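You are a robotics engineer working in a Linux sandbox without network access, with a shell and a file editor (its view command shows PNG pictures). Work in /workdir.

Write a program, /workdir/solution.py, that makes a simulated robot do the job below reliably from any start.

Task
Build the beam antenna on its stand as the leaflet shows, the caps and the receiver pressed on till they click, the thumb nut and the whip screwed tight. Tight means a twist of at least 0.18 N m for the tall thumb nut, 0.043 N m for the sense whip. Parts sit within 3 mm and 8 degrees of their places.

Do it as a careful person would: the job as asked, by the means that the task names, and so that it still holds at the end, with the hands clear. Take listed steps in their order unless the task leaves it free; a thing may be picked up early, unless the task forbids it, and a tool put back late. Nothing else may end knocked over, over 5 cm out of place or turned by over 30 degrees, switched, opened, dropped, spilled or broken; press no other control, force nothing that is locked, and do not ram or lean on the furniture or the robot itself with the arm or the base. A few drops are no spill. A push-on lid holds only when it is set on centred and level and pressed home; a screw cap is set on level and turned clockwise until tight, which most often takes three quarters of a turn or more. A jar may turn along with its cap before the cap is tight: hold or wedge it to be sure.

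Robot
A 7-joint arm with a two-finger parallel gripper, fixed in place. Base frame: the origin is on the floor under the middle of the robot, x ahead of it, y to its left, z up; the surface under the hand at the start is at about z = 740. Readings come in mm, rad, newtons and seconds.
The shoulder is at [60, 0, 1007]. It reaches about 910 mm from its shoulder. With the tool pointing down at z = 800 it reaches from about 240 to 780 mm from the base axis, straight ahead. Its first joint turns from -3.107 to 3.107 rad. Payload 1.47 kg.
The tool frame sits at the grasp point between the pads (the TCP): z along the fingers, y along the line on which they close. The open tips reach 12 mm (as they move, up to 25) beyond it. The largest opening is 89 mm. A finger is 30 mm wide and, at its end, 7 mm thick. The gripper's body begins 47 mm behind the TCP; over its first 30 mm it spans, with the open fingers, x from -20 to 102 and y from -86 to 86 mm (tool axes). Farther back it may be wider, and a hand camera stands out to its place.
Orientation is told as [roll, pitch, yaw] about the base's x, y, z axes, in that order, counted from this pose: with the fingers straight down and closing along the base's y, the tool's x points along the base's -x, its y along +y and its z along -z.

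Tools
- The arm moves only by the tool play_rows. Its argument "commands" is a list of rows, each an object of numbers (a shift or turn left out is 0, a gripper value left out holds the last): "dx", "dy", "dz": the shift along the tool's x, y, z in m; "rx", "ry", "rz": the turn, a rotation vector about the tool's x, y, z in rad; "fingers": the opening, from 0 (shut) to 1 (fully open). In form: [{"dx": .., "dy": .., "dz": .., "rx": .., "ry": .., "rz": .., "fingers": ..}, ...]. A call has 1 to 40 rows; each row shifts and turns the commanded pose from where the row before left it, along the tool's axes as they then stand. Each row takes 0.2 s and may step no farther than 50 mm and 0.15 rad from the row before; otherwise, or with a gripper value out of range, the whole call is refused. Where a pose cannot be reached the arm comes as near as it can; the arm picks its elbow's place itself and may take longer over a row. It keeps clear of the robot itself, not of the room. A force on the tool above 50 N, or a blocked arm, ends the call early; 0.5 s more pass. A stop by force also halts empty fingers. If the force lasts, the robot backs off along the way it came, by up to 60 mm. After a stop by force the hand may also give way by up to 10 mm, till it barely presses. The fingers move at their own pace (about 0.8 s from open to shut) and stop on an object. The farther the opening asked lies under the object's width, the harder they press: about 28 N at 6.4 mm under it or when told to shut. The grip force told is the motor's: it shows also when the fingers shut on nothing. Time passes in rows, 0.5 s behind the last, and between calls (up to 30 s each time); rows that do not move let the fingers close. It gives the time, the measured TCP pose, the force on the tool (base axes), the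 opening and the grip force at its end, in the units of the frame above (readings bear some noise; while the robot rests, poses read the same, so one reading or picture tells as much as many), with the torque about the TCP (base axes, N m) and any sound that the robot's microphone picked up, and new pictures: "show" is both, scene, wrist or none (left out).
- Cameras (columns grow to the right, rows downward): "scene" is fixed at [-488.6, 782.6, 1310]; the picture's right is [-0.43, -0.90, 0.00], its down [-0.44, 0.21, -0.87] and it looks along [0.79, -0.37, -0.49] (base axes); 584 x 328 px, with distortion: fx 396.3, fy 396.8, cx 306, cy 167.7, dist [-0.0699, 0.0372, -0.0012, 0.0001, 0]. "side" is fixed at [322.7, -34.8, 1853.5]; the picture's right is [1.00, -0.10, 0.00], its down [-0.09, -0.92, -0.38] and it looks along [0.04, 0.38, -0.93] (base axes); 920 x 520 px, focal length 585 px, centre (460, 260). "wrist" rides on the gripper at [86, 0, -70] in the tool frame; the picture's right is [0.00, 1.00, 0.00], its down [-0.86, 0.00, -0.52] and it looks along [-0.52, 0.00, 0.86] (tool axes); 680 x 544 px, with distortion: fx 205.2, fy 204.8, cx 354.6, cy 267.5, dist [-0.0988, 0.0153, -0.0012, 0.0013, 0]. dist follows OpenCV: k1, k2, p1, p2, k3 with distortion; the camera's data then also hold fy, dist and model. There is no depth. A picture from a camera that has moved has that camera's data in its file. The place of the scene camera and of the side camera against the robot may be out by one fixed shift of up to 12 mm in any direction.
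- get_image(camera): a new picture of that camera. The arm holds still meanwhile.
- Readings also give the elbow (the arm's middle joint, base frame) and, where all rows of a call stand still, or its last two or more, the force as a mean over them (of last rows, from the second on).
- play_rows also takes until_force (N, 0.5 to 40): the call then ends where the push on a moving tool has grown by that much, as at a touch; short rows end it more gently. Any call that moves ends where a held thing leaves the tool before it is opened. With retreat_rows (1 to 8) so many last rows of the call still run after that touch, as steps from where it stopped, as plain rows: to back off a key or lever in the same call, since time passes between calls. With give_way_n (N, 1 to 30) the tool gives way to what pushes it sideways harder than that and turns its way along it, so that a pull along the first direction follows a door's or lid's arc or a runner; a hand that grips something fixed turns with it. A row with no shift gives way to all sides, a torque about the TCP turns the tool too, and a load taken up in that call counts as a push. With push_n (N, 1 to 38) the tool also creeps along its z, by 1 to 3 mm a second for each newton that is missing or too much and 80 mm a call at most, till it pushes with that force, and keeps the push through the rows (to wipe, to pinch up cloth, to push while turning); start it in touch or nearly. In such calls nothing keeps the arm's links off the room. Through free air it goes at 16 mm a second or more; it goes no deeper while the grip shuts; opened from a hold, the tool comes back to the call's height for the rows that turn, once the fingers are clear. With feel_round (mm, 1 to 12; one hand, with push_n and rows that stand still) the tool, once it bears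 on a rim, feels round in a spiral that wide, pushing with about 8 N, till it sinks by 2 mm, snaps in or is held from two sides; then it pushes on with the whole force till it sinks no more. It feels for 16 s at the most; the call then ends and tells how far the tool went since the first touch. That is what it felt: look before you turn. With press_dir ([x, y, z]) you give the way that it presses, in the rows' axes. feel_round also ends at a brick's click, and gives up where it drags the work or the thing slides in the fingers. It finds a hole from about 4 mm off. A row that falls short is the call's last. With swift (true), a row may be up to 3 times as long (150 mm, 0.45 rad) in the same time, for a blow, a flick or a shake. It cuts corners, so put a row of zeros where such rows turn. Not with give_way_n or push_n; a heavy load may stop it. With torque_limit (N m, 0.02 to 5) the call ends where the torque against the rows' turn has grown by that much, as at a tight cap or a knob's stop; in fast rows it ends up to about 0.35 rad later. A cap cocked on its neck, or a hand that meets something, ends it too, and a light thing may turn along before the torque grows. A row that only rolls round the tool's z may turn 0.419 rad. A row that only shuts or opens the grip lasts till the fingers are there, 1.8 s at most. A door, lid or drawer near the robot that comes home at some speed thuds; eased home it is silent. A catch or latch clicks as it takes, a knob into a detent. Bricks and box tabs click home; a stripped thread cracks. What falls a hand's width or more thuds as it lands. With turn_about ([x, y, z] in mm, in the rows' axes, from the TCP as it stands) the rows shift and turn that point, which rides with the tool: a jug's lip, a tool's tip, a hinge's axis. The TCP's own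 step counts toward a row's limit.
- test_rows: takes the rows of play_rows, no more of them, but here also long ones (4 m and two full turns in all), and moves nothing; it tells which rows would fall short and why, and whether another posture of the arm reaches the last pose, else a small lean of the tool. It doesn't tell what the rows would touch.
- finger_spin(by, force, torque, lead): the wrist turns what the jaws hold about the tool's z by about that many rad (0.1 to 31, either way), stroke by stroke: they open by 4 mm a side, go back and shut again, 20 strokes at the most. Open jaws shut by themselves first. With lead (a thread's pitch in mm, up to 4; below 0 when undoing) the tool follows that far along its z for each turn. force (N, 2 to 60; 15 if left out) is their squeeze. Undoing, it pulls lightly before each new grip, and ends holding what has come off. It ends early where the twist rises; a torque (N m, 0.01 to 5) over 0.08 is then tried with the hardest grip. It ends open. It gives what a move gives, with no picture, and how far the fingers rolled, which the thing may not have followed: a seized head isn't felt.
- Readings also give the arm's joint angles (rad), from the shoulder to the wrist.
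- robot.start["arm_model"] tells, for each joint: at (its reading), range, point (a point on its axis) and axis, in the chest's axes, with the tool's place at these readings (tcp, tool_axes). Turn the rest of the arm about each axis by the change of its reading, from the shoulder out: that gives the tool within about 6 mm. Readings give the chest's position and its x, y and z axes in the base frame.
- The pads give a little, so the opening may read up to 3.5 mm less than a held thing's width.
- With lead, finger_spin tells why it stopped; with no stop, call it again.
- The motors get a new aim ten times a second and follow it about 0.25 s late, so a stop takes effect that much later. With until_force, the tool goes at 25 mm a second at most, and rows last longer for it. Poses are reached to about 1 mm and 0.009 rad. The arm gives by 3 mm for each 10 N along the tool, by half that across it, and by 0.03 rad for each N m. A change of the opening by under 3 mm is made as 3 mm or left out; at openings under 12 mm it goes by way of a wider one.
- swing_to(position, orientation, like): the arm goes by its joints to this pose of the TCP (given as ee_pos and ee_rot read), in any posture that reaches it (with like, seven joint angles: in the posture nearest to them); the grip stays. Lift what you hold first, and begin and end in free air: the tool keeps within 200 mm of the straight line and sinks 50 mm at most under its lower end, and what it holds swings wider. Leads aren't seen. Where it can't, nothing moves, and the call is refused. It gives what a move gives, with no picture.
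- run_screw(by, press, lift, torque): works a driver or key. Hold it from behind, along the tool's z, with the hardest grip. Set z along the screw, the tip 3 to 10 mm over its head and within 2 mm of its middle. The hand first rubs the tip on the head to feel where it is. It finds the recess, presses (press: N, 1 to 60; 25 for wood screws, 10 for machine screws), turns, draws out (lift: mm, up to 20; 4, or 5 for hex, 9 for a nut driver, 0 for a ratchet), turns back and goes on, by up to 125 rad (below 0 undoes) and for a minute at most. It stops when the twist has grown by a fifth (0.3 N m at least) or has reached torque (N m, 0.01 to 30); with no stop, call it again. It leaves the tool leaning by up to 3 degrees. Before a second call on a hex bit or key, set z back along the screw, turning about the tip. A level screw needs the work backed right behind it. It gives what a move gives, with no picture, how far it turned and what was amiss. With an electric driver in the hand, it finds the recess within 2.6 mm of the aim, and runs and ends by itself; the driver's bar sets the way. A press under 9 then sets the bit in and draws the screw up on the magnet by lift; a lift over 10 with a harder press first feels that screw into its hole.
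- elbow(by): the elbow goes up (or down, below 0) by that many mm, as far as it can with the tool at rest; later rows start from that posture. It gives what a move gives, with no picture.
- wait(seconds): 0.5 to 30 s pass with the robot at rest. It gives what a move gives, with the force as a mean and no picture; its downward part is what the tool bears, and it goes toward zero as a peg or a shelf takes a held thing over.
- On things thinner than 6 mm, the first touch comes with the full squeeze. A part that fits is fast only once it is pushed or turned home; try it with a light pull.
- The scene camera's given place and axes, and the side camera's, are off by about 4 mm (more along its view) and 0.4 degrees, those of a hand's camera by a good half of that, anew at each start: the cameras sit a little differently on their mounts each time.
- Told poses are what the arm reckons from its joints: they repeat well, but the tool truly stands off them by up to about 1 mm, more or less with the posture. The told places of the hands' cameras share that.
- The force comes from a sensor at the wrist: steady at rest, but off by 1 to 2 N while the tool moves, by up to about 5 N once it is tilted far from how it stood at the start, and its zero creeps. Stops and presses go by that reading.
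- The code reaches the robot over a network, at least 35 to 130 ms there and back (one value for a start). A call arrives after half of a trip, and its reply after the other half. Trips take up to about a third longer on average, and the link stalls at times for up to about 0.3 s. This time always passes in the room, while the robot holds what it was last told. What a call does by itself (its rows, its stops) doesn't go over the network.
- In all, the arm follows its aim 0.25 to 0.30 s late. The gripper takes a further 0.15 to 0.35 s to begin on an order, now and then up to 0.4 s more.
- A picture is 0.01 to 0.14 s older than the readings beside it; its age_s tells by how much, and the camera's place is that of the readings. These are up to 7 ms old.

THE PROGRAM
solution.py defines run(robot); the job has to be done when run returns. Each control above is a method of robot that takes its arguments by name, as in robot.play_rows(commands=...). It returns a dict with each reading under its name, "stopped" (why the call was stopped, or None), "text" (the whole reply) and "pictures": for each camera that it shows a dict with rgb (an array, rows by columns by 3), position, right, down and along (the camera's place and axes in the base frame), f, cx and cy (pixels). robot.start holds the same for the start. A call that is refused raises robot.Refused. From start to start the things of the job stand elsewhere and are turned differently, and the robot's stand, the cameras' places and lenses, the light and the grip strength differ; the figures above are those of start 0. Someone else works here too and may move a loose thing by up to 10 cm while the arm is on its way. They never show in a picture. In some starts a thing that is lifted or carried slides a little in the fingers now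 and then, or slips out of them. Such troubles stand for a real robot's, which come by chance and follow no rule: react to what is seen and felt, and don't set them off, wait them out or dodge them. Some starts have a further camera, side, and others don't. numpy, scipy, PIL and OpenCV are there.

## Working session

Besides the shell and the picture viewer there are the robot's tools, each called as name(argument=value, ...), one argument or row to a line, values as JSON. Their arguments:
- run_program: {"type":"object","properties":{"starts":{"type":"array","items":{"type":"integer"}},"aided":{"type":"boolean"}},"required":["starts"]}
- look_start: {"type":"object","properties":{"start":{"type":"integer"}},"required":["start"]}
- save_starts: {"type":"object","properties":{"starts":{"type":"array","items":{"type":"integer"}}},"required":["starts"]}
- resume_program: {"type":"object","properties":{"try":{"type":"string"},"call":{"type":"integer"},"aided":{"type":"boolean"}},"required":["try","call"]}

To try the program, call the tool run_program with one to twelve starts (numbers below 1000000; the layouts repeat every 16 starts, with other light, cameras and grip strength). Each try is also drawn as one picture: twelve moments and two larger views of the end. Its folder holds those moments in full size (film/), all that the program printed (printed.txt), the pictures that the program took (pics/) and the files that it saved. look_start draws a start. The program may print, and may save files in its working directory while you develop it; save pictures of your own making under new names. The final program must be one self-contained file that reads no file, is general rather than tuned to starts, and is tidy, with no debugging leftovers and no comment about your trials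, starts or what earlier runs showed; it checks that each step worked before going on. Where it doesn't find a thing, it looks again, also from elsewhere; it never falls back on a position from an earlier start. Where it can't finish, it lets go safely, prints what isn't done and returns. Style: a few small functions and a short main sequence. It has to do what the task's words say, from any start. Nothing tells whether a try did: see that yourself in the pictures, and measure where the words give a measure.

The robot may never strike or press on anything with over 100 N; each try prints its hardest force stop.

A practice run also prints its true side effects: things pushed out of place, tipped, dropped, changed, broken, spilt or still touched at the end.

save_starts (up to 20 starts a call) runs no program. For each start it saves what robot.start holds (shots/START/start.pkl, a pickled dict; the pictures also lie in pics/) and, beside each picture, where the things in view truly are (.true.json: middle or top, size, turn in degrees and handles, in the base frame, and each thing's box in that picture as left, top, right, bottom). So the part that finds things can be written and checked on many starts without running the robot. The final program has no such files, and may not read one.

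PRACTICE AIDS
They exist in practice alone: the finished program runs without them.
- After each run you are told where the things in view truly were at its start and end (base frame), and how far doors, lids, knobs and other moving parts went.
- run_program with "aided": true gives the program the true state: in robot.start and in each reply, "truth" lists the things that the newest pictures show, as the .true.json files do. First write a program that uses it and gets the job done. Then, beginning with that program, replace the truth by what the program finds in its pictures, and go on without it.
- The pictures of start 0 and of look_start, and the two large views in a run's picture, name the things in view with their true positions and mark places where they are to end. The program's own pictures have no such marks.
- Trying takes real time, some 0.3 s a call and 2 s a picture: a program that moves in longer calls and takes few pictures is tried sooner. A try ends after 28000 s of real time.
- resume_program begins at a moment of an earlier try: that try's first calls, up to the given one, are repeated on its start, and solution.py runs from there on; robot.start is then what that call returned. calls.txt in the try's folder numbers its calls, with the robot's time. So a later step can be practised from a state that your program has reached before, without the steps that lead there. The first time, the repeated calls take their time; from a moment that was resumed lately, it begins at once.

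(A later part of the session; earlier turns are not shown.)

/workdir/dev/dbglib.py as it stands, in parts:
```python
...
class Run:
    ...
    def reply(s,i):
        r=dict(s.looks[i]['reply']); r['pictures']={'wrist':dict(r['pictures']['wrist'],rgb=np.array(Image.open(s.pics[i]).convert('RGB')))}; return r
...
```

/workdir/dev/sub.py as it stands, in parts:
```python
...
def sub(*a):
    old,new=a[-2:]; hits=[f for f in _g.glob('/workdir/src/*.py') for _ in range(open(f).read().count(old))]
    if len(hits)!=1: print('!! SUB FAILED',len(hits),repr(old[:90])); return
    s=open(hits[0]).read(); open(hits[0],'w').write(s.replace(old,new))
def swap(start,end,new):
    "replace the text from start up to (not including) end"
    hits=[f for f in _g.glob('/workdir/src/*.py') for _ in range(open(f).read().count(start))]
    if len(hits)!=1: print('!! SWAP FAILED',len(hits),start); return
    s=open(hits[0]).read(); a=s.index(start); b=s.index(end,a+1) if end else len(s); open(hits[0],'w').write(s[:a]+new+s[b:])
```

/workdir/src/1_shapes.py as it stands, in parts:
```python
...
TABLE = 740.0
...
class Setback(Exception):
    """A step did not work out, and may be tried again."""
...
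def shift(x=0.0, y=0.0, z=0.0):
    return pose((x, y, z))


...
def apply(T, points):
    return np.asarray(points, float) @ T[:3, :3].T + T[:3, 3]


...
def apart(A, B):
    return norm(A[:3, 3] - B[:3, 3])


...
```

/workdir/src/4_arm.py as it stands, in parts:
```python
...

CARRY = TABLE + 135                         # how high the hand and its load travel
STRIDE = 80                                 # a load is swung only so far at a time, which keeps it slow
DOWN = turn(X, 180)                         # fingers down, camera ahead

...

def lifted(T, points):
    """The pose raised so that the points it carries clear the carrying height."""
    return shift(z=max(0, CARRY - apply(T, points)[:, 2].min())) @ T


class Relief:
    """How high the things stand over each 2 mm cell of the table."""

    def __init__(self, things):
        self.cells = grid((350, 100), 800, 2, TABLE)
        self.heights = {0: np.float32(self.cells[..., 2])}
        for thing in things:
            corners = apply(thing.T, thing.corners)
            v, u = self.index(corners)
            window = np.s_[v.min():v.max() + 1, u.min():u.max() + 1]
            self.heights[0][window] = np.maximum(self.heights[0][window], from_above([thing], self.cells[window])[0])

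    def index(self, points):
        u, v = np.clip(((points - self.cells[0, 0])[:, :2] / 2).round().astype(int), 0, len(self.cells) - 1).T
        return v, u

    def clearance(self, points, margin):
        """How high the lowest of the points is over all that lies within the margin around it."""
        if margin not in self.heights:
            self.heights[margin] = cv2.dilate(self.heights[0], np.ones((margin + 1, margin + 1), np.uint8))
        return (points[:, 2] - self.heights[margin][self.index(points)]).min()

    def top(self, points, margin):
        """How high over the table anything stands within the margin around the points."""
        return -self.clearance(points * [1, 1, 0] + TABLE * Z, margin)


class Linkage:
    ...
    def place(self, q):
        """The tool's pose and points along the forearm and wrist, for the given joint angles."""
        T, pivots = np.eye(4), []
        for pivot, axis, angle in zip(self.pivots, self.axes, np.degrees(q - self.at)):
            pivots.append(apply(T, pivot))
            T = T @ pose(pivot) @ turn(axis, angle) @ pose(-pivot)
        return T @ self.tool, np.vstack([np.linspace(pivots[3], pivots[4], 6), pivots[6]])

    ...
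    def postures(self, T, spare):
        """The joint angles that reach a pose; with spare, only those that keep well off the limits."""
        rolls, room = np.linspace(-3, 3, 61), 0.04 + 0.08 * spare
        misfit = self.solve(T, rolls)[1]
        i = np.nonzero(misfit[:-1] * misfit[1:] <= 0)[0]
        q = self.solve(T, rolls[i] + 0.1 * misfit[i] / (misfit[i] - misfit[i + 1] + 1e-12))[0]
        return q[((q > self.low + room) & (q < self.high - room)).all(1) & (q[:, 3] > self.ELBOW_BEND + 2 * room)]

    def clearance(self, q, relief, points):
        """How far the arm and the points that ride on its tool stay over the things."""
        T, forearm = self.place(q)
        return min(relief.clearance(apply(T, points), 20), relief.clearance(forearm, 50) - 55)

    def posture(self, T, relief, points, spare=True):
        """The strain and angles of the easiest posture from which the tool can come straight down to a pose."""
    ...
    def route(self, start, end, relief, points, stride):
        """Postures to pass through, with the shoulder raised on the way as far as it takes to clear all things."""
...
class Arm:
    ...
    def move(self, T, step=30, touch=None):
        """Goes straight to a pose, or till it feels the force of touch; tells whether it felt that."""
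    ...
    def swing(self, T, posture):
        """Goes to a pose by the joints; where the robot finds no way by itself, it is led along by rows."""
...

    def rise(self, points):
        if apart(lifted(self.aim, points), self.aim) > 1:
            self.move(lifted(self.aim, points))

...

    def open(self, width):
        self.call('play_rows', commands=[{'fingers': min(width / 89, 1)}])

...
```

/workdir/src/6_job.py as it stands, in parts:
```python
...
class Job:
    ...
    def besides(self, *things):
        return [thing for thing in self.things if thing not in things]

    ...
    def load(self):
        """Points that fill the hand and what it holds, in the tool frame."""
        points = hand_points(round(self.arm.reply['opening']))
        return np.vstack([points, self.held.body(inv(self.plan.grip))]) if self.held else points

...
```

```bash
cd /workdir && cat src/6_job.py && cat dev/build.sh && cat dev/sub.py
```

```text
# ---------------------------------------------------------------- the job

HOVER = 45                                      # how high over its grip the hand takes a last look at a part
NEARLY = (1, 1, 0.5, 0.003, 0.003, 0.02)        # how unsure the pose of the antenna is, once it has been seen
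SEARCH = [(0, 0)] + [turn(Z, 137.5 * i)[:2, 0] * (0.4 + 0.13 * i) for i in range(1, 26)]


class Job:
    """What is known of the table, what is in the hand, and what is still to do."""

    def __init__(self, robot):
        self.arm, self.steps = Arm(robot), list(STEPS)
        self.things = [Thing(ROBOT, pose(self.arm.linkage.pivots[0] * [1, 1, 0] + TABLE * Z))]
        self.table = self.antenna = self.handled = self.held = self.plan = self.taken_from = None
        self.rounds = 0

    def besides(self, *things):
        return [thing for thing in self.things if thing not in things]

    def missing(self):
        kinds = [STAND, LEAFLET, HOLDER] + [kind for kind, _ in self.steps]
        for thing in self.things[1:]:
            kinds.remove(thing.kind)
        return kinds

    def turns(self):
        """The known parts in the order of their steps, each with the number of steps before it."""
        turns = {}
        for i, (kind, seat) in enumerate(self.steps):
            parts = [thing for thing in self.besides(*turns) if thing.kind is kind]
            if parts:
                turns[min(parts, key=lambda part: apart(part.T, self.antenna.T @ seat))] = i
        return turns

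    def entered(self, part, seat):
        return any(apart(part.T, T) < part.kind.astray and norm(twist(part.T, T)) < 0.35
                   for T in seatings(part.kind, self.antenna.T @ seat))

    def built(self, T, more=0):
        """The antenna at a pose, as it is now or after so many more steps."""
        antenna, done = Thing(STAND, T), STEPS[:len(STEPS) - len(self.steps) + more]
        antenna.add([solid.moved(seat) for kind, seat in done for solid in kind.solids])
        return antenna

    def load(self):
        """Points that fill the hand and what it holds, in the tool frame."""
        points = hand_points(round(self.arm.reply['opening']))
        return np.vstack([points, self.held.body(inv(self.plan.grip))]) if self.held else points

    def travel(self, T):
        self.arm.travel(T, Relief(self.besides(self.held)), self.load())


def look_round(job):
    """Pictures of the whole table from above; each round takes them from other places."""
    job.rounds += 1
    job.arm.open(89)
    views = []
    for heading in np.arange(-60, 81, 35) + (0, 17, -12)[(job.rounds - 1) % 3]:
        out, pitch = (480, 20) if job.rounds % 2 else (440, 12)
        job.travel(job.things[0].T @ turn(Z, heading) @ shift(out, 0, 275) @ DOWN @ turn(Y, pitch))
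        views.append(job.arm.look())
    if job.arm.camera.table is None:
        job.arm.camera.balance(views)
        calibrate(views, reaches=(12, 8, 4, 2))
    return views


def look_closely(job, place):
    """Pictures of a place from three sides, from as near as the arm can get."""
    outward, relief, views = pose([*place[:2], TABLE]) @ turn(Z, bearing(place)), Relief(job.things), []
    for heading in (80, 0, -80):
        poses = [outward @ shift(x, 0, z) @ turn(Z, heading) @ DOWN
                 for z in (150, 230, 310) for x in (-20, -100, 60, -180)]
        T = next((T for T in poses if job.arm.linkage.posture(T, relief, job.load())[1] is not None), None)
        if T is not None:
            job.travel(T)
            views.append(job.arm.look())
    if not views:
        raise Setback('a place is out of sight')
    return views


def refit(job, thing, views, reaches=(3, 2)):
    return fit(thing, best_views(thing, views, job.things), job.things, reaches=reaches)


def find_missing(job, views):
    """Adds the things not yet known that the views show: first the large ones, then the small ones among them."""
    for large in (True, False):
        kinds = [kind for kind in job.missing() if (kind in (STAND, LEAFLET, HOLDER, BOOM)) == large]
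        if kinds:
            chart = Map(views, (400, 100), 800, job.things)
            job.things = job.things + chart.find(kinds)
            job.table = np.vstack([chart.well_inside, *[thing.T[:3, 3] for thing in job.things[1:]]])


def study_stand(job, views):
    """Looks at the stand from close by, which gives its heading and calibrates the camera."""
    stand = next((thing for thing in job.things if thing.kind is STAND), None)
    if stand is None:
        raise Setback('the stand is not to be seen')
    near = look_closely(job, stand.T[:3, 3])
    fit(stand, near, job.things)
    about = bearing(job.antenna.T[:, 0]) if job.antenna else bearing(stand.T[:, 3]) - 90
    guesses = [pose(stand.T[:3, 3]) @ turn(Z, about + a) for a in np.arange(-90, 90, 0.5)]
    job.antenna = job.built(max(guesses, key=lambda T: grain(near, T @ shift(z=58))))
    job.things = [*job.besides(stand), job.antenna]
    calibrate(views + near, [thing for thing in job.things if thing.kind in (STAND, BOOM, *ELEMENTS)])
    for thing in job.things[1:]:
        refit(job, thing, views + near)


def study(job, part, far_views=()):
    """Looks for a part around its known place, in all the ways in which it may lie; tells whether it is there."""
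    kind, others, views = part.kind, job.besides(part), look_closely(job, part.middle())
    chart = Map(views, part.middle(), part.radius + 130, others)
    flat = [part] + [thing for _, thing in chart.candidates(kind, kind.rests + kind.falls, 2)]
    things = flat + propped(kind, [*views, *far_views], part.middle(), others)
    ratings = [search(thing, views, others) * (1 if thing in flat else 0.85) * (not thing.lies_in(others))
               for thing in things]
    part.T = things[np.argmax(ratings)].T
    settle(part, views, others)
    return max(ratings) > SEEN


def over_seat(job, views):
    """The part of the present step where it rests on or in its seat, either way round, if the views show it there."""
    kind, seat = job.steps[0]
    parts = [Thing(kind, job.antenna.T @ seat @ shift(z=height) @ turn(Z, angle))
             for height in np.arange(0, kind.entry + 1, 6) for angle in (0, 180)]
    views = best_views(parts[0], views, job.things)
    ratings = [fit(part, views, job.things, (1, 1, 3, 0.02, 0.02, 0.02), reaches=(3, 2, 2)) for part in parts]
    return [parts[np.argmax(ratings)]] if max(ratings) > SEEN else []


def review(job, views):
    """Forgets the part last handled and whatever is no longer in its place."""
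    job.things = [thing for thing in job.besides(job.handled)
                  if thing.kind in (ROBOT, LEAFLET) or refit(job, thing, views, (8, 4, 2)) > 0.35]
    kind, seat = job.steps[0]
    if job.antenna in job.things and kind in job.missing() and not any(job.entered(part, seat) for part in job.turns()):
        job.things += over_seat(job, views)


def survey(job):
    """Finds all things whose place is not sure, with a second round of pictures if some are missing."""
    views, first = look_round(job), job.antenna is None
    if not first:
        views += look_closely(job, (job.antenna.T @ job.steps[0][1])[:3, 3])
        review(job, views)
    known = job.things
    find_missing(job, views)
    if job.missing():
        views += look_round(job)
        find_missing(job, views)
    if job.antenna not in job.things or job.steps[0][0] is BOOM:
        study_stand(job, views)
    for kind in dict.fromkeys(job.missing()) if not first else ():
        job.things = job.things + propped(kind, views, job.antenna.T[:3, 3], job.things)
    for part in job.turns():
        if not (first or part in known or study(job, part, views)):
            job.things.remove(part)


def locate(job, part):
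    """Corrects the pose of a part from close by, and looks further if it is no longer there."""
    views, place = [job.arm.look()], part.middle()
    if search(part, views, job.things) > 0.8 * SEEN and norm(part.middle() - place) < 10:
        settle(part, views, job.things, margin=part.radius / 8)
    elif not study(job, part):
        raise Setback(f'the {part.kind.name} is not where it was')


def hover(job, part, targets, mounting):
    """Brings the open hand over a part, following it if it has been moved; returns the plan for taking it."""
    arm, relief, plan = job.arm, Relief(job.besides(part)), None
    for look in range(5):
        plan = plan or plan_move(arm, part, targets, relief, mounting)
        if plan is None:
            raise Setback(f'there is no way to take the {part.kind.name}')
        above, before = shift(z=HOVER) @ part.T @ plan.grip, part.T
        if look and apart(above, arm.aim) < 15 and norm(twist(arm.aim, above)) < 0.3:
            arm.move(above)
            return plan
        arm.rise(job.load())
        arm.open(plan.width + SLACK)
        job.travel(part.T @ plan.grip)
        arm.move(above)
        locate(job, part)
        if apart(before, part.T) > 2.5 or norm(twist(before, part.T)) > 0.1:
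            plan = None
    raise Setback(f'the {part.kind.name} does not stay put')


def grasp(job, part, targets, mounting=False):
    """Shuts the fingers on a part in a way that suits one of the targets."""
    arm, job.handled = job.arm, part
    plan = hover(job, part, targets, mounting)
    if arm.feel(part.T @ plan.grip, 5, 4) > 4:
        raise Setback(f'something is in the way of the {part.kind.name}')
    if arm.reply['stopped']:
        arm.move(shift(z=1) @ arm.aim)
    arm.open(0)
    if not arm.holds(plan.width):
        arm.open(plan.width + SLACK)
        raise Setback(f'the fingers missed the {part.kind.name}')
    offset = inv(part.T @ plan.grip) @ arm.T
    plan.grip = plan.grip @ shift(offset[0, 3], 0, offset[2, 3])
    job.held, job.plan, job.taken_from = part, plan, arm.aim


def carry(job, height, exact):
    """Brings the held part to a height over its target, and sees there how it sits in the fingers."""
    arm, part, plan = job.arm, job.held, job.plan
    job.travel(plan.target @ plan.grip)
    arm.move(shift(z=height + 12) @ plan.target @ plan.grip)
    view = arm.look()
    part.T, doubt = arm.T @ inv(plan.grip), (1, 0.5, 2, 0.005, 0.04 if part.radius > 50 else 0.007, 0.005)
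    if fit(part, [view], job.things, doubt, arm.T[:3, :3], (10, 6, 3, 2, 2)) > SEEN / 2:
        plan.grip = inv(part.T) @ arm.T
    elif exact or not arm.holds(plan.width):
        raise Setback(f'the {part.kind.name} does not sit right in the fingers')
    return view


def release(job, slack):
    job.arm.open(job.plan.width + slack)
    job.held = None
    job.arm.move(shift(z=HOVER) @ job.arm.aim)


def restage(job, part, poses):
    """Moves a part to one of the given poses on the table."""
    grasp(job, part, poses)
    plan = job.plan
    carry(job, plan.gap, exact=False)
    if job.arm.feel(shift(z=plan.gap - 3) @ plan.target @ plan.grip, 2, 3) > 12:
        raise Setback(f'the {part.kind.name} met something on its way down')
    part.T = plan.target
    release(job, SLACK)


def draw_out(job, part, plan):
    """Slides the hand in from the side to a part that cannot be taken from above, and draws it into the open."""
    arm, way, job.handled = job.arm, plan.target @ inv(part.T), part
    arm.rise(job.load())
    arm.open(plan.width + SLACK)
    job.travel(plan.target @ plan.grip)
    arm.feel(shift(z=2) @ plan.target @ plan.grip, 10, 4)
    fit(part, [arm.look()], job.things, (3, 3, 0.3, 0.003, 0.003, 0.1))
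    outside = way @ part.T @ plan.grip
    arm.move(outside)
    try:
        if arm.feel(part.T @ plan.grip, 5, 3) < 4:
            arm.open(0)
    finally:
        arm.move(shift(z=2) @ arm.aim)
        arm.move(shift(z=2) @ outside, 10)
    job.plan, part.T = plan, way @ part.T
    release(job, SLACK)
    if not study(job, part):
        raise Setback(f'the {part.kind.name} did not come out')


def first_found(attempts):
    return next(filter(None, attempts), None)


def make_ready(job, part, seat, others):
    """Moves and turns a part on the table till it can go straight to its seat; tells whether it can."""
    arm, kind, now, later = job.arm, part.kind, Relief(job.besides(part)), Relief(others)

    def mountable(T):
        targets = seatings(kind, job.antenna.T @ seat)
        return not covered(part, T, later) and plan_move(arm, Thing(kind, T), targets, later, mounting=True)

    @lru_cache
    def good_poses(x, y):
        return [[T for T in headings(shift(x, y, TABLE), rest) if mountable(T)] for rest in kind.rests]

    def turnable(T):
        return any(poses and plan_move(arm, Thing(kind, T), poses, now) for poses in good_poses(*T[:2, 3]))

    for _ in range(5):
        if job.entered(part, seat) or mountable(part.T):
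            return True
        reserved = [Thing(ELBOW_ROOM, job.antenna.T)] if kind is WHIP else []
        taken = Relief([*reserved, *others, *job.besides(part)])
        rests = sorted(kind.rests + kind.falls, key=lambda rest: -rest[2, :3] @ part.T[2, :3])
        ways = [(rest, suits) for suits in (mountable, turnable) for rest in rests if not trapped(part, now)]
        if poses := first_found(plan_staging(arm, part, now, job.table, taken, *way) for way in ways):
            restage(job, part, poses)
        elif plan := first_found(plan_drawing_out(arm, part, job.besides(part), margin) for margin in (32, 6)):
            draw_out(job, part, plan)
        else:
            break
    return False


def lay_out(job):
    """Stands the screws up and moves the parts that the antenna would cover or that lie too far off."""
    turns = job.turns()
    for part, i in reversed(turns.items()):
        remaining = [thing for thing in job.besides(job.antenna) if turns.get(thing, np.inf) > i]
        make_ready(job, part, job.steps[i][1], [job.built(job.antenna.T, i), *remaining])


def fit_antenna(job, view, **options):
    """Corrects the pose of the antenna by a view, starting anew from level on the table."""
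    job.antenna.T = shift(*job.antenna.T[:2, 3], TABLE) @ turn(Z, bearing(job.antenna.T[:, 0]))
    return fit(job.antenna, [view], job.things, **options)


def insert(job):
    """Lines the held part up over its seat and lowers it, feeling around till it finds its way in."""
    arm, plan, kind = job.arm, job.plan, job.held.kind
    view, seat = carry(job, kind.entry, exact=kind is not CAP), inv(job.antenna.T) @ plan.target
    if fit_antenna(job, view, doubt=NEARLY, focus=plan.target[:3, 3]) < SEEN:
        raise Setback('the antenna is not where it was')
    for offset in SEARCH:
        goal = shift(*offset) @ job.antenna.T @ seat @ plan.grip
        over = shift(z=kind.entry + 2.5) @ goal
        arm.move(over)
        error = (over - arm.T)[:2, 3]
        arm.feel(shift(*error / 2, kind.bears - 1) @ goal, 2, 4)
        if arm.T[2, 3] - goal[2, 3] < kind.astray:
            return
        arm.move(over)
    raise Setback(f'the {kind.name} does not go on')


def regrip(job, T):
    """Leaves the held part on its seat, and takes it anew with the hand at another pose."""
    job.arm.open(job.plan.width + 8)
    job.arm.move(T)
    job.arm.open(0)
    if not job.arm.holds(job.plan.width):
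        raise Setback(f'the {job.held.kind.name} did not stay on its seat')


def press(job, seat):
    """Pushes a cap down till it clicks, leaning towards the stand so that the antenna does not tip."""
    arm, start = job.arm, job.arm.aim
    landing = job.held.T[2, 3] + fingertip(job.plan.width)          # where the fingertips would meet the element
    inward = -0.4 * np.sign(seat[0, 3]) * np.clip((abs(seat[0, 3]) - 70) / 100, 0, 1)
    for _ in range(25):
        if arm.T[2, 3] < landing + 1.5:
            start = shift(z=landing + 5 - start[2, 3]) @ start
            regrip(job, start)
        arm.move(pose(job.antenna.T[:3, :3] @ (inward, -0.25, -0.7)) @ arm.aim)
        home = arm.told('snap') or arm.reply['force'][2] > 20       # only a cap that has clicked bears that much
        if home:
            break
    arm.move(shift(z=-1) @ start, 3)
    if not home:
        raise Setback('the cap did not click')


def screw(job, torque):
    """Turns the held part clockwise till the twist has twice in a row risen to the torque."""
    arm, axis, stops = job.arm, job.arm.aim, 0
    for _ in range(10):
        arm.call('finger_spin', by=9.0, force=22, torque=torque, lead=1.0)
        arm.aim = arm.T
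        stops = stops + 1 if arm.told('torque asked') else 0
        if stops == 2:
            return
        arm.move(shift(z=arm.T[2, 3] - axis[2, 3]) @ axis @ turn(Z, bearing((inv(axis) @ arm.T)[:, 0])))
    raise Setback('the thread does not tighten')


def squeeze(job, receiver):
    """Presses the receiver into its socket between the fingers, as a push from above would tip the stand."""
    arm = job.arm
    T, before = plan_squeeze(arm, job.antenna, job.besides(job.antenna, receiver))
    arm.rise(job.load())
    arm.open(72)
    job.travel(before)
    arm.move(before, 20)
    try:
        if arm.feel(T, 4, 4) > 4:
            raise Setback('the fingers do not get round the receiver')
        arm.open(0)
        if not (arm.told('snap') or 53 < arm.reply['opening'] < 56):
            raise Setback('the receiver did not click')
    finally:
        arm.open(72)
        arm.move(before, 10)


def inspect(job, part, seat):
    """Checks by sight that the part sits on its seat, and where the antenna now stands."""
    view = job.arm.look()
    fit_antenna(job, view, reaches=(10, 6, 3, 2))
    part.T = job.antenna.T @ seat
    rating = fit(part, [view], job.things, (1, 1, 5, 0.02, 0.02, 0.02))
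    if rating < SEEN / 2 or apart(part.T, job.antenna.T @ seat) > 4:
        raise Setback(f'the {part.kind.name} does not sit on its seat')


def mount_next(job):
    """Does the next step of the leaflet."""
    kind, seat = job.steps[0]
    parts = [part for part in job.turns() if part.kind is kind]
    part = first_found(part for part in parts if make_ready(job, part, seat, job.besides(part)))
    if part is None:
        raise Setback(f'there is no way to take the {kind.name}' if parts else f'the {kind.name} is not to be seen')
    grasp(job, part, seatings(kind, job.antenna.T @ seat), mounting=True)
    if not job.entered(part, seat):
        insert(job)
    job.taken_from, part.T = None, job.antenna.T @ seat
    if kind is CAP:
        press(job, seat)
    if kind in (NUT, WHIP):
        screw(job, 0.25 if kind is NUT else 0.075)
    release(job, 8)
    inspect(job, part, seat)
    if kind is RECEIVER:
        squeeze(job, part)
    job.things.remove(part)
    job.antenna.add([solid.moved(seat) for solid in kind.solids])
    job.steps.pop(0)


def let_go(job):
    """Puts what is held back where it was taken from, unless it is on its seat, and lifts the hand clear."""
    arm = job.arm
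    if job.held and job.taken_from is not None and arm.reply['opening'] > 3 and arm.reply['finger_force'] > 8:
        if apart(arm.aim, job.taken_from) > 20:
            job.travel(job.taken_from)
        arm.feel(shift(z=-1) @ job.taken_from, 4, 3)
    if job.held:
        release(job, 8)
    arm.rise(job.load())


def run(robot):
    job, setbacks = Job(robot), Counter()
    while job.steps and setbacks[len(job.steps)] < 10:
        try:
            let_go(job)
            survey(job)
            lay_out(job)
            while job.steps:
                mount_next(job)
        except (Setback, ValueError) as setback:        # a fit that breaks down raises ValueError
            print('Starting the step anew:', setback)
            setbacks[len(job.steps)] += 1
    try:
        let_go(job)
        job.arm.move(shift(z=60) @ job.arm.aim)
    except Setback as setback:
        print('The hand could not be drawn back:', setback)
    print('Not mounted: ' + ', '.join(kind.name for kind, _ in job.steps) if job.steps else 'The antenna is built.')
#!/bin/bash
# dev/build.sh [dbg [extra.py]]
cd /workdir
python3 - "$@" <<'P'
import glob,sys
parts=[open(f).read().strip('\n') for f in sorted(glob.glob('src/*.py'))]
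if len(sys.argv)>1: parts+=[open('dev/dbg.py').read()]+[open(f).read() for f in sys.argv[2:]]
open('solution.py','w').write('\n\n\n'.join(parts)+'\n')
P
python3 -c "import ast;ast.parse(open('solution.py').read())" && wc -l solution.py
import glob as _g
def sub(*a):
    old,new=a[-2:]; hits=[f for f in _g.glob('/workdir/src/*.py') for _ in range(open(f).read().count(old))]
    if len(hits)!=1: print('!! SUB FAILED',len(hits),repr(old[:90])); return
    s=open(hits[0]).read(); open(hits[0],'w').write(s.replace(old,new))
def swap(start,end,new):
    "replace the text from start up to (not including) end"
    hits=[f for f in _g.glob('/workdir/src/*.py') for _ in range(open(f).read().count(start))]
    if len(hits)!=1: print('!! SWAP FAILED',len(hits),start); return
    s=open(hits[0]).read(); a=s.index(start); b=s.index(end,a+1) if end else len(s); open(hits[0],'w').write(s[:a]+new+s[b:])
```

```bash
cd /workdir && cat src/5_plan.py && cat dev/dbg.py
```

```text
# ---------------------------------------------------------------- planning

SLACK = 14                                  # how much wider than a part the fingers open to take it
PADS = np.array(list(product((0, 4, -4, 8, -8, 11.5, -11.5), (0,), (8, 6.5, 5, 3))))    # the fingertips from a hold


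@dataclass
class Plan:
    grip: np.ndarray        # the tool's pose in the part's frame
    width: float
    target: np.ndarray      # where the part is to go
    gap: float = 0          # how high over the target the fingers have to let go of it


def opening_hand(width):
    """Points that fill the hand as it opens from a hold, or shuts on it."""
    return np.vstack([hand_points(width + 3), hand_points(width + SLACK)])


def pad_places(start, end, width, mounting, squat):
    """Shifts of the pads over a hold that keep the hand off the table at both ends: cost, shift and gap, best first."""
    shifts = PADS - fingertip(width) * Z
    room, spare = ((opening_hand(width) @ T[2, :3]).min() + T[2, 3] - TABLE + shifts @ T[2, :3] for T in (start, end))
    cost, gap = (PADS[:, 0] / 10) ** 2 + ((8 - PADS[:, 2]) / 6) ** 2, np.maximum(1 - spare, 0)
    fitting = (room > 1) & (cost < 0.65 if mounting else gap <= 14 * squat)
    cost += 0.4 * np.maximum(2.9 - room, 0) + 2 * (gap > 0) + gap / 6
    return [(cost[i], shifts[i], gap[i]) for i in np.argsort(cost, kind='stable') if fitting[i]]


def grips(arm, part, targets, mounting):
    """Ways to hold a part that suit the targets, handiest first: awkwardness, grip, width, pad places and targets."""
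    kind, found, squat = part.kind, [], apply(targets[0], part.corners)[:, 2].max() < TABLE + 27
    holds = [(0, *hold) for hold in kind.holds] + [(1.5, *hold) for hold in kind.corner_holds if not mounting]
    for (weakness, point, axis, width), sign in product(holds, (1, -1)):
        across = sign * part.T[:3, :3] @ axis
        if abs(across[2]) < (0.25 if weakness else 0.12):
            ahead = np.cross(Z, across) / norm(across[:2])
            level = inv(part.T) @ pose(apply(part.T, point), np.c_[ahead, across, np.cross(ahead, across)])
            ends = np.array(targets) @ turn(Z, -bearing(axis) * kind.round)
            for pitch in np.arange(-75, 76, 7.5):
                grip = level @ turn(Y, pitch)
                tilt = np.degrees(np.arccos(np.clip(-ends[0, 2] @ grip[:, 2], -1, 1)))
                if tilt < 4 + (kind.lean if mounting else max(62, abs(pitch))):
                    cost = weakness + (pitch / 45) ** 2 + (tilt / 45) ** 2 + 0.2 * norm(twist(arm.T, part.T @ grip))
                    places = pad_places(part.T @ grip, ends[0] @ grip, width, mounting, squat)
                    found += [(cost, grip, width, places, ends)] if places else []
    return sorted(found, key=lambda way: way[0] + way[3][0][0])


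def best_pads(part, grip, width, places, target, relief):
    """The best of the pad places at which the hand touches nothing at either end: its cost and plan."""
    best, points = (np.inf, None), opening_hand(width)
    for cost, slide, gap in places:
        if cost < best[0]:
            plan = Plan(grip @ pose(slide), width, target, gap)
            hand, there = apply(part.T @ plan.grip, points), shift(z=gap) @ target @ plan.grip
            if (relief.clearance(hand, 2) > 1 and relief.clearance(apply(there, hand_points(width + 8)), 0) > 0.5
                    and not part.touches(hand, 0.8)):
                best = min(best, (cost + 0.6 * (relief.clearance(hand, 6) < 1), plan), key=lambda entry: entry[0])
    return best


def in_reach(arm, part, plan, relief):
    load = np.vstack([hand_points(plan.width + SLACK), part.body(inv(plan.grip))])
    return all(arm.linkage.posture(T @ plan.grip, relief, load, spare=0.4)[1] is not None
               for T in (part.T, plan.target))


def plan_move(arm, part, targets, relief, mounting=False):
    """The best way to take a part and bring it to one of the targets, which differ only in their heading."""
    known, least, best = {}, np.inf, None

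    def strain(T, width):
        key = tuple(np.round(T[:3] * [20, 20, 20, 0.1]).flat)
        if key not in known:
            known[key] = arm.linkage.posture(T @ shift(z=5 - fingertip(width)), relief, hand_points(width + SLACK))[0]
        return known[key]

    for cost, grip, width, places, ends in grips(arm, part, targets, mounting):
        if cost + places[0][0] + 0.1 < least and (cost := cost + strain(part.T @ grip, width)) + places[0][0] < least:
            strains = [strain(end @ grip, width) for end in ends]
            for i in np.argsort(strains)[:3]:
                if cost + strains[i] + places[0][0] < least:
                    extra, plan = best_pads(part, grip, width, places, ends[i], relief)
                    if cost + strains[i] + extra < least and in_reach(arm, part, plan, relief):
                        least, best = cost + strains[i] + extra, plan
    return best


def headings(place, rest=np.eye(4), step=30):
    return [place @ turn(Z, a) @ rest for a in range(0, 360, step)]


def seatings(kind, seat):
    """The poses in which a part may sit on its seat."""
    return headings(seat, step=30 if kind.round else 180 if kind in ELEMENTS else 360)


def free_spots(part, table, taken):
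    """Roomy places among the given points of the table, best first: near the part, handy, and far from the edges."""
    cells, (v, u) = taken.cells[..., :2], taken.index(table)
    inside = cv2.fillConvexPoly(np.zeros(cells.shape[:2], np.uint8), cv2.convexHull(np.int32(np.c_[u, v])), 1)
    room, rim = (2 * cv2.distanceTransform(np.uint8(mask), cv2.DIST_L2, 3)
                 for mask in (taken.heights[0] == TABLE, inside))
    worth = np.minimum(room, 75) + np.minimum(rim, 160) / 4 - norm(cells - part.T[:2, 3], axis=2) / 25
    worth = (200 + worth - ((norm(cells, axis=2) - 520) / 45) ** 2) * (rim > 8) * (room > 32)
    for _ in range(16):
        v, u = np.unravel_index(worth.argmax(), worth.shape)
        if worth[v, u] > 0:
            yield pose(taken.cells[v, u])
        cv2.circle(worth, (int(u), int(v)), 25, 0, -1)


def plan_staging(arm, part, relief, table, taken, rest, suits):
    """Poses on one free spot, resting in the given way, that suit what comes next and that the part can be put in."""
    for spot in free_spots(part, table, taken):
        poses = [T for T in headings(spot, rest) if taken.top(part.body(T), 20) == 0]
        if poses and plan_move(arm, part, poses, relief):
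            if part.kind.round and rest[2, 2] == 1:
                poses = poses if suits(poses[0]) else []
            else:
                poses = [T for T in poses if suits(T)]
            if poses and plan_move(arm, part, poses, relief):
                return poses
    return None


def covered(part, T, relief):
    """Whether something would hang over a part or close beside it."""
    return relief.clearance(part.body(T), 12) < -48


def trapped(part, relief):
    """Whether something is in the way of lifting a part; its very ends may lean against a thing."""
    return relief.clearance(0.93 * part.body(part.T) + 0.07 * part.middle(), 0) < -25


def taken_anyhow(part):
    """A part with holds from all sides at its two ends, into which the fingers will turn it as they shut."""
    body, size, holds = part.body(np.eye(4)), np.ptp(part.corners, axis=0), list(part.kind.corner_holds)
    for sign, angle in product((1, -1), range(0, 180, 15)):
        end = apply(inv(part.T), part.middle()) + sign * (size.max() / 2 - 8) * np.eye(3)[size.argmax()]
        axis, near = turn(Z, angle)[:3, 0] @ part.T[:3, :3], body[norm(body - end, axis=1) < 24] - end
        holds.append((end, axis, round(2 * abs(near @ axis).max())))
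    return Thing(replace(part.kind, corner_holds=holds), part.T)


def plan_drawing_out(arm, part, others, margin):
    """A hold that the hand can slide into from the side, and the place in the open to which it slides back."""
    relief, bare = Relief(others), Relief([])
    if relief.top(part.body(part.T), 30) == 0:
        return None
    for _, grip, width, places, _ in grips(arm, taken_anyhow(part), [part.T], False):
        plan = best_pads(part, grip, width, places, part.T, bare)[1]
        for sign in (1, -1) if plan else ():
            hand = apply(part.T @ plan.grip, hand_points(width + SLACK))
            load = np.vstack([hand, part.body(shift(z=3) @ part.T)])
            for way in np.outer(sign * np.arange(0, 240, 10), np.cross(Z, (part.T @ grip)[:3, 1])):
                if part.touches(hand + way, 0.8) or any(other.touches(load + way, 2) for other in others):
                    break
                plan.target = pose(way) @ part.T
                if way.any() and relief.clearance(load + way, margin) > 0 and in_reach(arm, part, plan, relief):
                    return plan
    return None


def plan_squeeze(arm, antenna, others):
    """A nearly level pose with one finger over the receiver and one under the boom, and the pose to come in from."""
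    around, relief, hand = Relief(others), Relief([antenna, *others]), hand_points(72)
    for yaw, dip in product((10, 18, 25), (12, 16, 20)):
        tips = antenna.T @ shift(SOCKET + 13, 0, 77) @ turn(Z, -yaw) @ turn(X, -90 - dip) @ turn(Z, 180)
        T = tips @ shift(z=-fingertip(56))
        before = T @ shift(z=-50)
        if (min(around.clearance(apply(T, hand), 6), relief.clearance(apply(before, hand), 6)) > 3
                and np.isfinite(arm.linkage.posture(before, relief, hand)[0])):
            return T, before
    raise Setback('there is no room to press the receiver on')

# ---- development hooks
import pickle as _pk, time as _tm, sys as _sys, base64 as _b64, traceback as _tb
np.set_printoptions(precision=2,suppress=True,linewidth=200)
_S=dict(calls=0,job=None,looks=[],depth=0,t=0,marks=[],quiet=0); _log=open('log.txt','w'); RESUME=None; STOP_AFTER=None
KINDS={x.name:x for x in [ROBOT,STAND,BOOM,HOLDER,LEAFLET,*ELEMENTS,RECEIVER,CAP,NUT,WHIP]}
def _l(*a): print(f"{_S['calls']:4d} {_S['t']:6.1f}",'  '*_S['depth'],*a,file=_log,flush=True)
def _p(T): return f"[{T[0,3]:.1f} {T[1,3]:.1f} {T[2,3]:.1f}] y{bearing(T[:,0]):.1f} t{np.degrees(np.arccos(np.clip(T[2,2],-1,1))):.1f}"
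def _state(j): return dict(things=[(t.kind.name,t.T.copy()) for t in j.things],left=len(j.steps),antenna=j.antenna is not None,offset=j.arm.camera.offset.copy(),table=j.arm.camera.table,aim=j.arm.aim,rounds=j.rounds,surface=None if j.table is None else j.table[ConvexHull(j.table[:,:2]).vertices],held=j.things.index(j.held) if j.held in j.things else None,grip=j.plan.grip if j.plan else None)
_call=Arm.call
def _c(self,control,**a):
    _S['calls']+=1; before=self.reply
    try: _call(self,control,**a)
    finally:
        r=self.reply; _S['t']=r.get('time_s',0)
        ex=[x for x in r['text'].split('\n') if x.startswith(('stopped','heard','fingers rolled','strokes','fell','row')) or 'short' in x] if r is not before else ['REFUSED']
        what=control[:5]+(f" n{len(a['commands'])}" if 'commands' in a else '')+(f" F{a['until_force']}" if 'until_force' in a else '')+(' look' if 'show' in a else '')+(f" o{a['commands'][0]['fingers']*89:.0f}" if 'commands' in a and 'fingers' in a['commands'][0] else '')
        _l('.',what,_p(self.T@DOWN),'F',np.array(r['force']),'o',r['opening'],r['finger_force'],*( [np.array(r['joint angles'])] if control=='swing_to' else []),*[e[:70] for e in ex])
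Arm.call=_c
_look=Arm.look
def _k(self):
    v=_look(self); r=dict(self.reply); r['pictures']={'wrist':{k:x for k,x in r['pictures']['wrist'].items() if k!='rgb'}}
    v.index=len(_S['looks']); _S['looks'].append(dict(reply=r,call=_S['calls'],state=_state(_S['job']),fits=[],by=_sys._getframe(1).f_code.co_name)); _l('look',v.index); return v
Arm.look=_k
_fit=fit
def fit(thing,views,others,*a,**k):
    T=thing.T.copy(); r=_fit(thing,views,others,*a,**k); by=_sys._getframe(1).f_code.co_name
    if by=='fit_antenna': by=_sys._getframe(2).f_code.co_name
    if by not in ('search','candidates','<listcomp>','<lambda>'):
        d=(thing.T-T)[:3,3]; tr=''
        for t in _S['job'].arm.reply.get('truth',[]) if len(views)==1 else []:
            c=apply(thing.T,(thing.corners.min(0)+thing.corners.max(0))/2)
            if thing.kind.name.split()[0] in t['name'] and norm((c-t['centre'])[:2])<25 and thing.kind is not STAND: tr=f"TRUTH err {c-t['centre']} yaw {t['yaw']} tilt {t.get('tilt')}"
        _l('fit',by,thing.kind.name,f'{r:.2f}',_p(thing.T),'moved',d,f'turned {np.degrees(norm(twist(T,thing.T))):.1f}',tr)
        if len(views)==1: _S['looks'][views[0].index]['fits'].append((thing.kind.name,T,thing.T.copy(),r))
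    return r
_cands=Map.candidates
def _cd(self,kind,ways,count):
    out=list(_cands(self,kind,ways,count))
    _l('cands',kind.name,*[f'{r:.2f}:{_p(t.T)}' for r,t in sorted(out,key=lambda e:-e[0])[:count]]); return out
Map.candidates=_cd
def _wrap(name):
    f=globals()[name]
    def g(job,*a,**k):
        _S['job']=job; t=_tm.process_time()
        _l(name.upper(),*[x.kind.name+_p(x.T) for x in a if isinstance(x,Thing)],*([job.steps[0][0].name] if name=='mount_next' else []))
        if name in ('mount_next','lay_out'):
            _S['marks'].append((name,_S['calls'],_state(job)))
            if name=='mount_next' and STOP_AFTER is not None and 16-len(job.steps)>=STOP_AFTER: raise KeyboardInterrupt
        _S['depth']+=1
        try:
            r=f(job,*a,**k)
            if name=='grasp': _l('plan width',job.plan.width,'grip',_p(job.plan.grip@DOWN),'target',_p(job.plan.target))
            if name=='survey': _l('offset',job.arm.camera.offset*[1,1,1,100,100,100],'missing',[x.name for x in job.missing()]); [_l(x.kind.name,_p(x.T)) for x in job.things]
            return r
        except Setback as e:
            if not hasattr(e,'seen'): e.seen=1; _l('SETBACK',e); e.args=(f"[call {_S['calls']} {name} step {16-len(job.steps)}] {e}"[:160],)
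            raise
        finally: _S['depth']-=1
    globals()[name]=g
for _n in 'look_round look_closely review study study_stand survey locate grasp carry release draw_out restage make_ready lay_out insert press screw squeeze inspect mount_next let_go'.split(): _wrap(_n)
_init=Job.__init__
def _i(self,robot):
    _S['job']=self
    if RESUME:
        st=_pk.loads(_b64.b64decode(RESUME)); robot.start.update(st['start']); _S['calls']=st['calls']
    _init(self,robot); _S['start']={k:robot.start[k] for k in ('arm_model','chest position','chest axes')}
    if RESUME:
        self.things=[Thing(KINDS[n],T) for n,T in st['things']]; self.steps=list(STEPS[16-st['left']:]); self.rounds=st['rounds']; self.table=st['surface']
        self.antenna=[t for t in self.things if t.kind is STAND][0]; self.antenna.add([s.moved(seat) for k,seat in STEPS[:16-st['left']] for s in k.solids])
        self.arm.camera.offset,self.arm.camera.table,self.arm.aim=st['offset'],st['table'],st['aim']
        for n in ('survey',)+(('lay_out',) if st['name']!='lay_out' else ()):
            def once(job,n=n,f=globals()[n]): globals()[n]=f
            globals()[n]=once
Job.__init__=_i
_run=run
def run(robot):
    t=_tm.time()
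    try: _run(robot)
    except KeyboardInterrupt: pass
    except Exception: print(_tb.format_exc()[-900:]); _l(_tb.format_exc())
    finally:
        _pk.dump(dict(looks=_S['looks'],marks=_S['marks'],start=_S['start'],end=_state(_S['job'])),open('dbg.pkl','wb'))
        print(f"calls {_S['calls']} looks {len(_S['looks'])} sim {_S['t']:.0f}s real {_tm.time()-t:.0f}s cpu {_tm.process_time():.0f}s")
_search=search
def search(thing,views,others):
    T=thing.T.copy(); r=_search(thing,views,others)
    if r>0.2 or _sys._getframe(1).f_code.co_name=='locate':
        _l('search',thing.kind.name,f'{r:.2f}',_p(thing.T),'moved',(thing.T-T)[:3,3],*[f"TRUTH err {thing.middle()-t['centre']} yaw {t['yaw']}" for t in _S['job'].arm.reply.get('truth',[]) if thing.kind.name.split()[0] in t['name'] and norm((thing.middle()-t['centre'])[:2])<15])
        if len(views)==1: _S['looks'][views[0].index]['fits'].append((thing.kind.name,T,thing.T.copy(),r))
    return r
_propped=propped
def propped(kind,views,place,known):
    r=_propped(kind,views,place,known); _l('propped',kind.name,*[_p(t.T) for t in r]); return r
```

```bash
cd /workdir && cp -r src bak/src_v3 && python3 - <<'P'
exec(open('/workdir/dev/sub.py').read())
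sub("""CARRY = TABLE + 135                         # how high the hand and its load travel
""","""CARRY = TABLE + 135                         # how high the hand and its load travel
LOW = TABLE + 50                            # how high they travel where a fall would send the load rolling
""")
swap("def lifted(T, points):","class Relief:",'''def lifted(T, points, height=CARRY):
    """The pose raised so that the points it carries clear a height."""
    return shift(z=max(0, height - apply(T, points)[:, 2].min())) @ T


''')
swap("    def rise(self, points):","    def open(self, width):",'''    def rise(self, points, height=CARRY):
        if apart(lifted(self.aim, points, height), self.aim) > 1:
            self.move(lifted(self.aim, points, height))

    def travel(self, T, relief, points, low):
        """Goes up and along till it is over a pose: at the carrying height or, if asked, as low as the way allows."""
        linkage, top = self.linkage, self.linkage.posture(T, relief, points, spare=False)[1]
        if top is None:
            raise Setback('a place is out of reach')
        for first, last in low * [(LOW, LOW), (LOW, CARRY)] + [(CARRY, CARRY)]:
            self.rise(points, first)
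            start, over = np.array(self.reply['joint angles']), lifted(T, points, last)
            end = min(linkage.postures(over, 0), key=lambda q: norm(q - top), default=top)
            if min(linkage.clearance(q, relief, points) for q in np.linspace(start, end, 24)) > 15:
                break
        for q in linkage.route(start, end, relief, points, STRIDE if self.reply['finger_force'] > 8 else np.inf):
            self.swing(over if q is end else linkage.place(q)[0], q)

''')
sub("self.arm.travel(T, Relief(self.besides(self.held)), self.load())","self.arm.travel(T, Relief(self.besides(self.held)), self.load(), low=bool(self.held and self.held.kind.round))")
P
grep -n "travel(\|lifted(\|\.rise(" src/*.py; awk 'length>120' src/*.py; cat src/2_kit.py
```

```text
src/4_arm.py:15:def lifted(T, points, height=CARRY):
src/4_arm.py:102:                   for top in self.postures(lifted(T, points), spare)
src/4_arm.py:177:        if apart(lifted(self.aim, points, height), self.aim) > 1:
src/4_arm.py:178:            self.move(lifted(self.aim, points, height))
src/4_arm.py:180:    def travel(self, T, relief, points, low):
src/4_arm.py:186:            self.rise(points, first)
src/4_arm.py:187:            start, over = np.array(self.reply['joint angles']), lifted(T, points, last)
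src/6_job.py:50:    def travel(self, T):
src/6_job.py:51:        self.arm.travel(T, Relief(self.besides(self.held)), self.load(), low=bool(self.held and self.held.kind.round))
src/6_job.py:61:        job.travel(job.things[0].T @ turn(Z, heading) @ shift(out, 0, 275) @ DOWN @ turn(Y, pitch))
src/6_job.py:77:            job.travel(T)
src/6_job.py:186:        arm.rise(job.load())
src/6_job.py:188:        job.travel(part.T @ plan.grip)
src/6_job.py:216:    job.travel(plan.target @ plan.grip)
src/6_job.py:247:    arm.rise(job.load())
src/6_job.py:249:    job.travel(plan.target @ plan.grip)
src/6_job.py:377:    arm.rise(job.load())
src/6_job.py:379:    job.travel(before)
src/6_job.py:431:            job.travel(job.taken_from)
src/6_job.py:435:    arm.rise(job.load())
# ---------------------------------------------------------------- the kit

@dataclass(eq=False)
class Kind:
    name: str
    solids: list
    rests: tuple = (np.eye(4),)     # the ways it is laid on the table, upright first
    falls: tuple = ()               # further ways in which it may lie after a fall
    holds: tuple = ()               # (point, closing axis, width) for the fingers
    corner_holds: tuple = ()        # weaker holds, good enough for moving it on the table
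    round: bool = False             # the same all round its z
    turns: int = 2                  # how many headings look alike from afar
    twin: np.ndarray = None         # a pose in which it has the same outline, but other marks
    slides: tuple = (0,)            # how far along its length it may lie off its look from afar
    lean: float = 0                 # how far from plumb the hand may be when it mounts it, in degrees
    entry: float = 0                # how high over its seat it first meets what it goes on
    bears: float = 0                # how high over its seat it comes to bear once it has found its way in
    astray: float = 5               # from what height on it cannot have found its way in


class Thing:
    def __init__(self, kind, T):
        self.kind, self.T, self.solids, self.radius = kind, T, [], 0
        self.add(kind.solids)

    def add(self, solids):
        self.solids = self.solids + solids
        self.corners = np.vstack([solid.corners for solid in self.solids])
        self.radius = norm(self.corners, axis=1).max()

    def middle(self):
        return apply(self.T, (self.corners.min(0) + self.corners.max(0)) / 2)

    def body(self, T):
        """Points that would fill the thing at a pose."""
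        return apply(T, cloud([solid.corners for solid in self.solids], 8))

    def touches(self, points, margin):
        local = apply(inv(self.T), points)
        local = local[((local > self.corners.min(0) - margin) & (local < self.corners.max(0) + margin)).all(1)]
        return any(((local @ s.planes[:, :3].T + s.planes[:, 3]).max(1) < margin).any() for s in self.solids)

    def lies_in(self, others):
        return any(other.touches(apply(self.T, [solid.centre for solid in self.solids]), 0) for other in others)


DARK, STEEL, UNKNOWN = 0.36, 1.6, np.nan
POSTS = (-150, -97, -44, 44, 110, 176)
SOCKET, STUD = -204, -9


def lying(height, degrees, axis=X):
    return shift(z=height) @ turn(axis, degrees)


def all_round(height, width):
    return [((0, 0, height), turn(Z, a)[:3, 0], width) for a in range(0, 180, 15)]


def bore(radius, colour):
    return Solid(lathe((radius, -0.1), (radius, 1), sides=12), colour)


def element(name, length, colour):
    def rod(a, b):
        return apply(lying(7, 90), lathe((3.3, a), (3.3, b), sides=12))

    end = length / 2
    solids = [Solid(box(11, 13, (0, 14)), colour), Solid(box(5.2, 3.7, (-0.1, 14.1)), 0.2 * np.array(colour)),
              Solid(rod(8 - end, end - 8), colour)] + [Solid(rod(s * (end - 8), s * end), STEEL) for s in (1, -1)]
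    by_the_rod = [((0, y, 7), turn(Y, a)[:3, 0], 6.4) for y in (45, -45) for a in np.arange(0, 180, 22.5)]
    return Kind(f'{name} element', solids, falls=(lying(11, 90, Y),), holds=[((0, 0, 8), X, 22)],
                corner_holds=[((x, 0, 11), Y, 26) for x in (8, -8)] + by_the_rod,
                turns=1, entry=22)


def stand_solids():
    section = ((8.4, 50), (13.5, 50), (13.5, 61), (11, 61), (8.4, 58.5))
    wall = np.array([(x, y, z) for x in (-28, 28) for y, z in section])
    return [Solid(lathe((70, 0), (70, 13), (68, 15), sides=48), 0.48), Solid(lathe((15.8, 15), (15.8, 22)), 0.9),
            Solid(lathe((11, 22), (11, 44)), 0.9), Solid(box(28, 13.5, (44, 50)), 0.28),
            Solid(wall, 0.5), Solid(wall * [1, -1, 1], 0.5), Solid(lathe((3.1, 61), (3.1, 73.5), (2, 75)), STEEL)]


def boom_solids():
    post = [Solid(box(4.9, 3.4, (16, 29.5)), DARK), Solid(lathe((2.4, 29.5), (2.4, 37), (1.4, 38), sides=12), DARK)]
    return [Solid(box((-228.5, 196.5), 8, (0, 16)), 1.6), Solid(box((-232, -228.5), 8, (0, 16)), DARK),
            Solid(box((196.5, 200), 8, (0, 16)), DARK), Solid(lathe((3.3, 15), (3.3, 16.1)), DARK),
            Solid(box(18, 8, (16, 26)) + SOCKET * X, 0.45), Solid(box(13.5, 2, (25, 26.1)) + SOCKET * X, 0.16),
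            *[solid.moved(shift(x)) for x in POSTS for solid in post]]


def receiver_solids():
    case = np.vstack([lathe((4, 0), (4, 28), sides=12) + corner for corner in box(18, 12, (0,))])
    blades = [Solid(box(x, 1.7, (-6, 0)), DARK) for x in ((-13, -6.6), (-3.1, 12.7))]
    stud = [Solid(lathe((5, 28), (5, 30.5), sides=6), (1.5, 1.3, 0.6)),
            Solid(lathe((3, 30.5), (3, 34.5), (2, 36)), STEEL)]
    marks = [Solid(box((6.2, 15.8), 7.2, (27, 28.8)), (1.6, 0.9, 0.5)),
             Solid(box(16, (-16.2, -15), (10, 22)), (0.5, 0.64, 0.6))]
    return [Solid(case, (0.51, 1.06, 1.04)), *blades, *marks, *[solid.moved(shift(STUD)) for solid in stud]]


STAND = Kind('stand', stand_solids(), turns=4)
HOLDER = Kind('holder', [Solid(box(62, 32, (0, 4)), 0.6), Solid(box((3, 47), 19, (4, 16)), 0.6),
                         Solid(box((11, 39), 2, (15, 16.1)), 0.16), Solid(lathe((3, 4), (3, 12)) - 40 * X, STEEL)])
LEAFLET = Kind('leaflet', [Solid(apply(lying(4, -30), box(210, (0, 2), (0, 297))), 2.1)],
               (np.eye(4), turn(Z, 180)), turns=1)
ROBOT = Kind('robot', [Solid(lathe((90, 0), (90, 220)), UNKNOWN)])
BOOM = Kind('boom', boom_solids(), falls=(lying(8, 90), lying(8, -90)), holds=[((-50, 0, 8), Y, 16)],
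            corner_holds=[((-44, 2.5, 28.5), X, 9.8), ((-44, -2.5, 28.5), X, 9.8), ((-20, 0, 8), Z, 16)],
            slides=range(-48, 49, 16), entry=25)
NUT = Kind('thumb nut',
           [Solid(lathe((7.1, 0), (7.1, 24.2)), DARK), Solid(lathe((12.7, 24.2), (12.7, 35)), DARK), bore(3.3, 0.1)],
           rests=(np.eye(4), lying(7.3, 78)), falls=(lying(35, 180),),
           holds=all_round(30, 25), corner_holds=[*all_round(7, 14.2), ((0, 0, 17.5), Z, 35)],
           round=True, entry=9, bears=6, astray=7.8)
ELEMENTS = [element('blue', 176, (0.55, 0.78, 1.3)), element('red', 164, (1.42, 0.64, 0.6)),
            element('orange', 154, (1.58, 0.89, 0.45)), element('yellow', 148, (1.63, 1.38, 0.56)),
            element('green', 142, (0.55, 1.04, 0.66)), element('purple', 136, (1.01, 0.66, 1.19))]
CAP = Kind('cap', [Solid(lathe((8, 0), (8, 15)), 1.65), bore(2.9, 0.45)], rests=(np.eye(4), lying(8, 90)),
           holds=all_round(9, 16), corner_holds=[*all_round(3, 16), *all_round(12, 16), ((0, 0, 7.5), Z, 15)],
           round=True, twin=lying(15, 180), turns=4, entry=8, bears=1.3)
RECEIVER = Kind('receiver', receiver_solids(),
                rests=(lying(16, 90), lying(16, -90), lying(22, 90, Y), lying(22, -90, Y)),
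                falls=(lying(6.2, 23), lying(6.2, -23)), holds=[((0, 0, 14), X, 44), ((0, 0, 14), Y, 32)],
                corner_holds=[(corner, Z, 29) for corner in box(17, 11, (14,))],
                twin=turn(Z, 180), turns=4, lean=45, entry=6, bears=1.8, astray=4.6)
WHIP = Kind('whip',
            [Solid(lathe((7.3, 0), (7.2, 24), (5.2, 30)), DARK), Solid(lathe((5.2, 30), (4.9, 55), (3, 58)), DARK)],
            rests=(np.eye(4), lying(8.5, 93)), holds=all_round(42, 10.3), corner_holds=all_round(12, 14.5),
            round=True, entry=6, bears=3, astray=4.8)

STEPS = [(BOOM, shift(z=50)), (NUT, shift(z=66)),
         *[(kind, shift(x, z=66)) for kind, x in zip(ELEMENTS, POSTS)], *[(CAP, shift(x, z=80)) for x in POSTS[::-1]],
         (RECEIVER, shift(SOCKET, z=76)), (WHIP, shift(SOCKET + STUD, z=106))]
ELBOW_ROOM = Kind('room for the hand beside the socket', [Solid(box((-300, -165), (-330, 0), (0, 60)), UNKNOWN)])


def fingertip(opening):
    """How far the fingertips reach beyond the tool frame."""
    return np.sqrt(55 ** 2 - (opening / 2 - 9) ** 2) - 30


def hand_boxes(opening):
    """The pad, plate and rib of both fingers, then the rest of the hand, in the tool frame."""
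    tip, y = fingertip(opening), opening / 2
    side = [box(13.7, (y, y + 2), (tip - 38, tip - 0.2)), box(15.3, (y + 2, y + 7.8), (tip - 38, tip)),
            box(10, (y + 2, y + 12.6), (tip - 38, tip - 11.7)), box(19, (y, y + 22), (tip - 50, tip - 36))]
    return [*[b * [1, s, 1] for b in side for s in (1, -1)], box(19, y + 34, (-47, tip - 50)),
            box(20, 59 + 0.3 * opening, (-95, -47)), box((-20, 102), 45, (-100, -47)), box(40, 40, (-250, -80))]
```

```bash
cd /workdir && dev/build.sh dbg
```

```text
1606 solution.py
```

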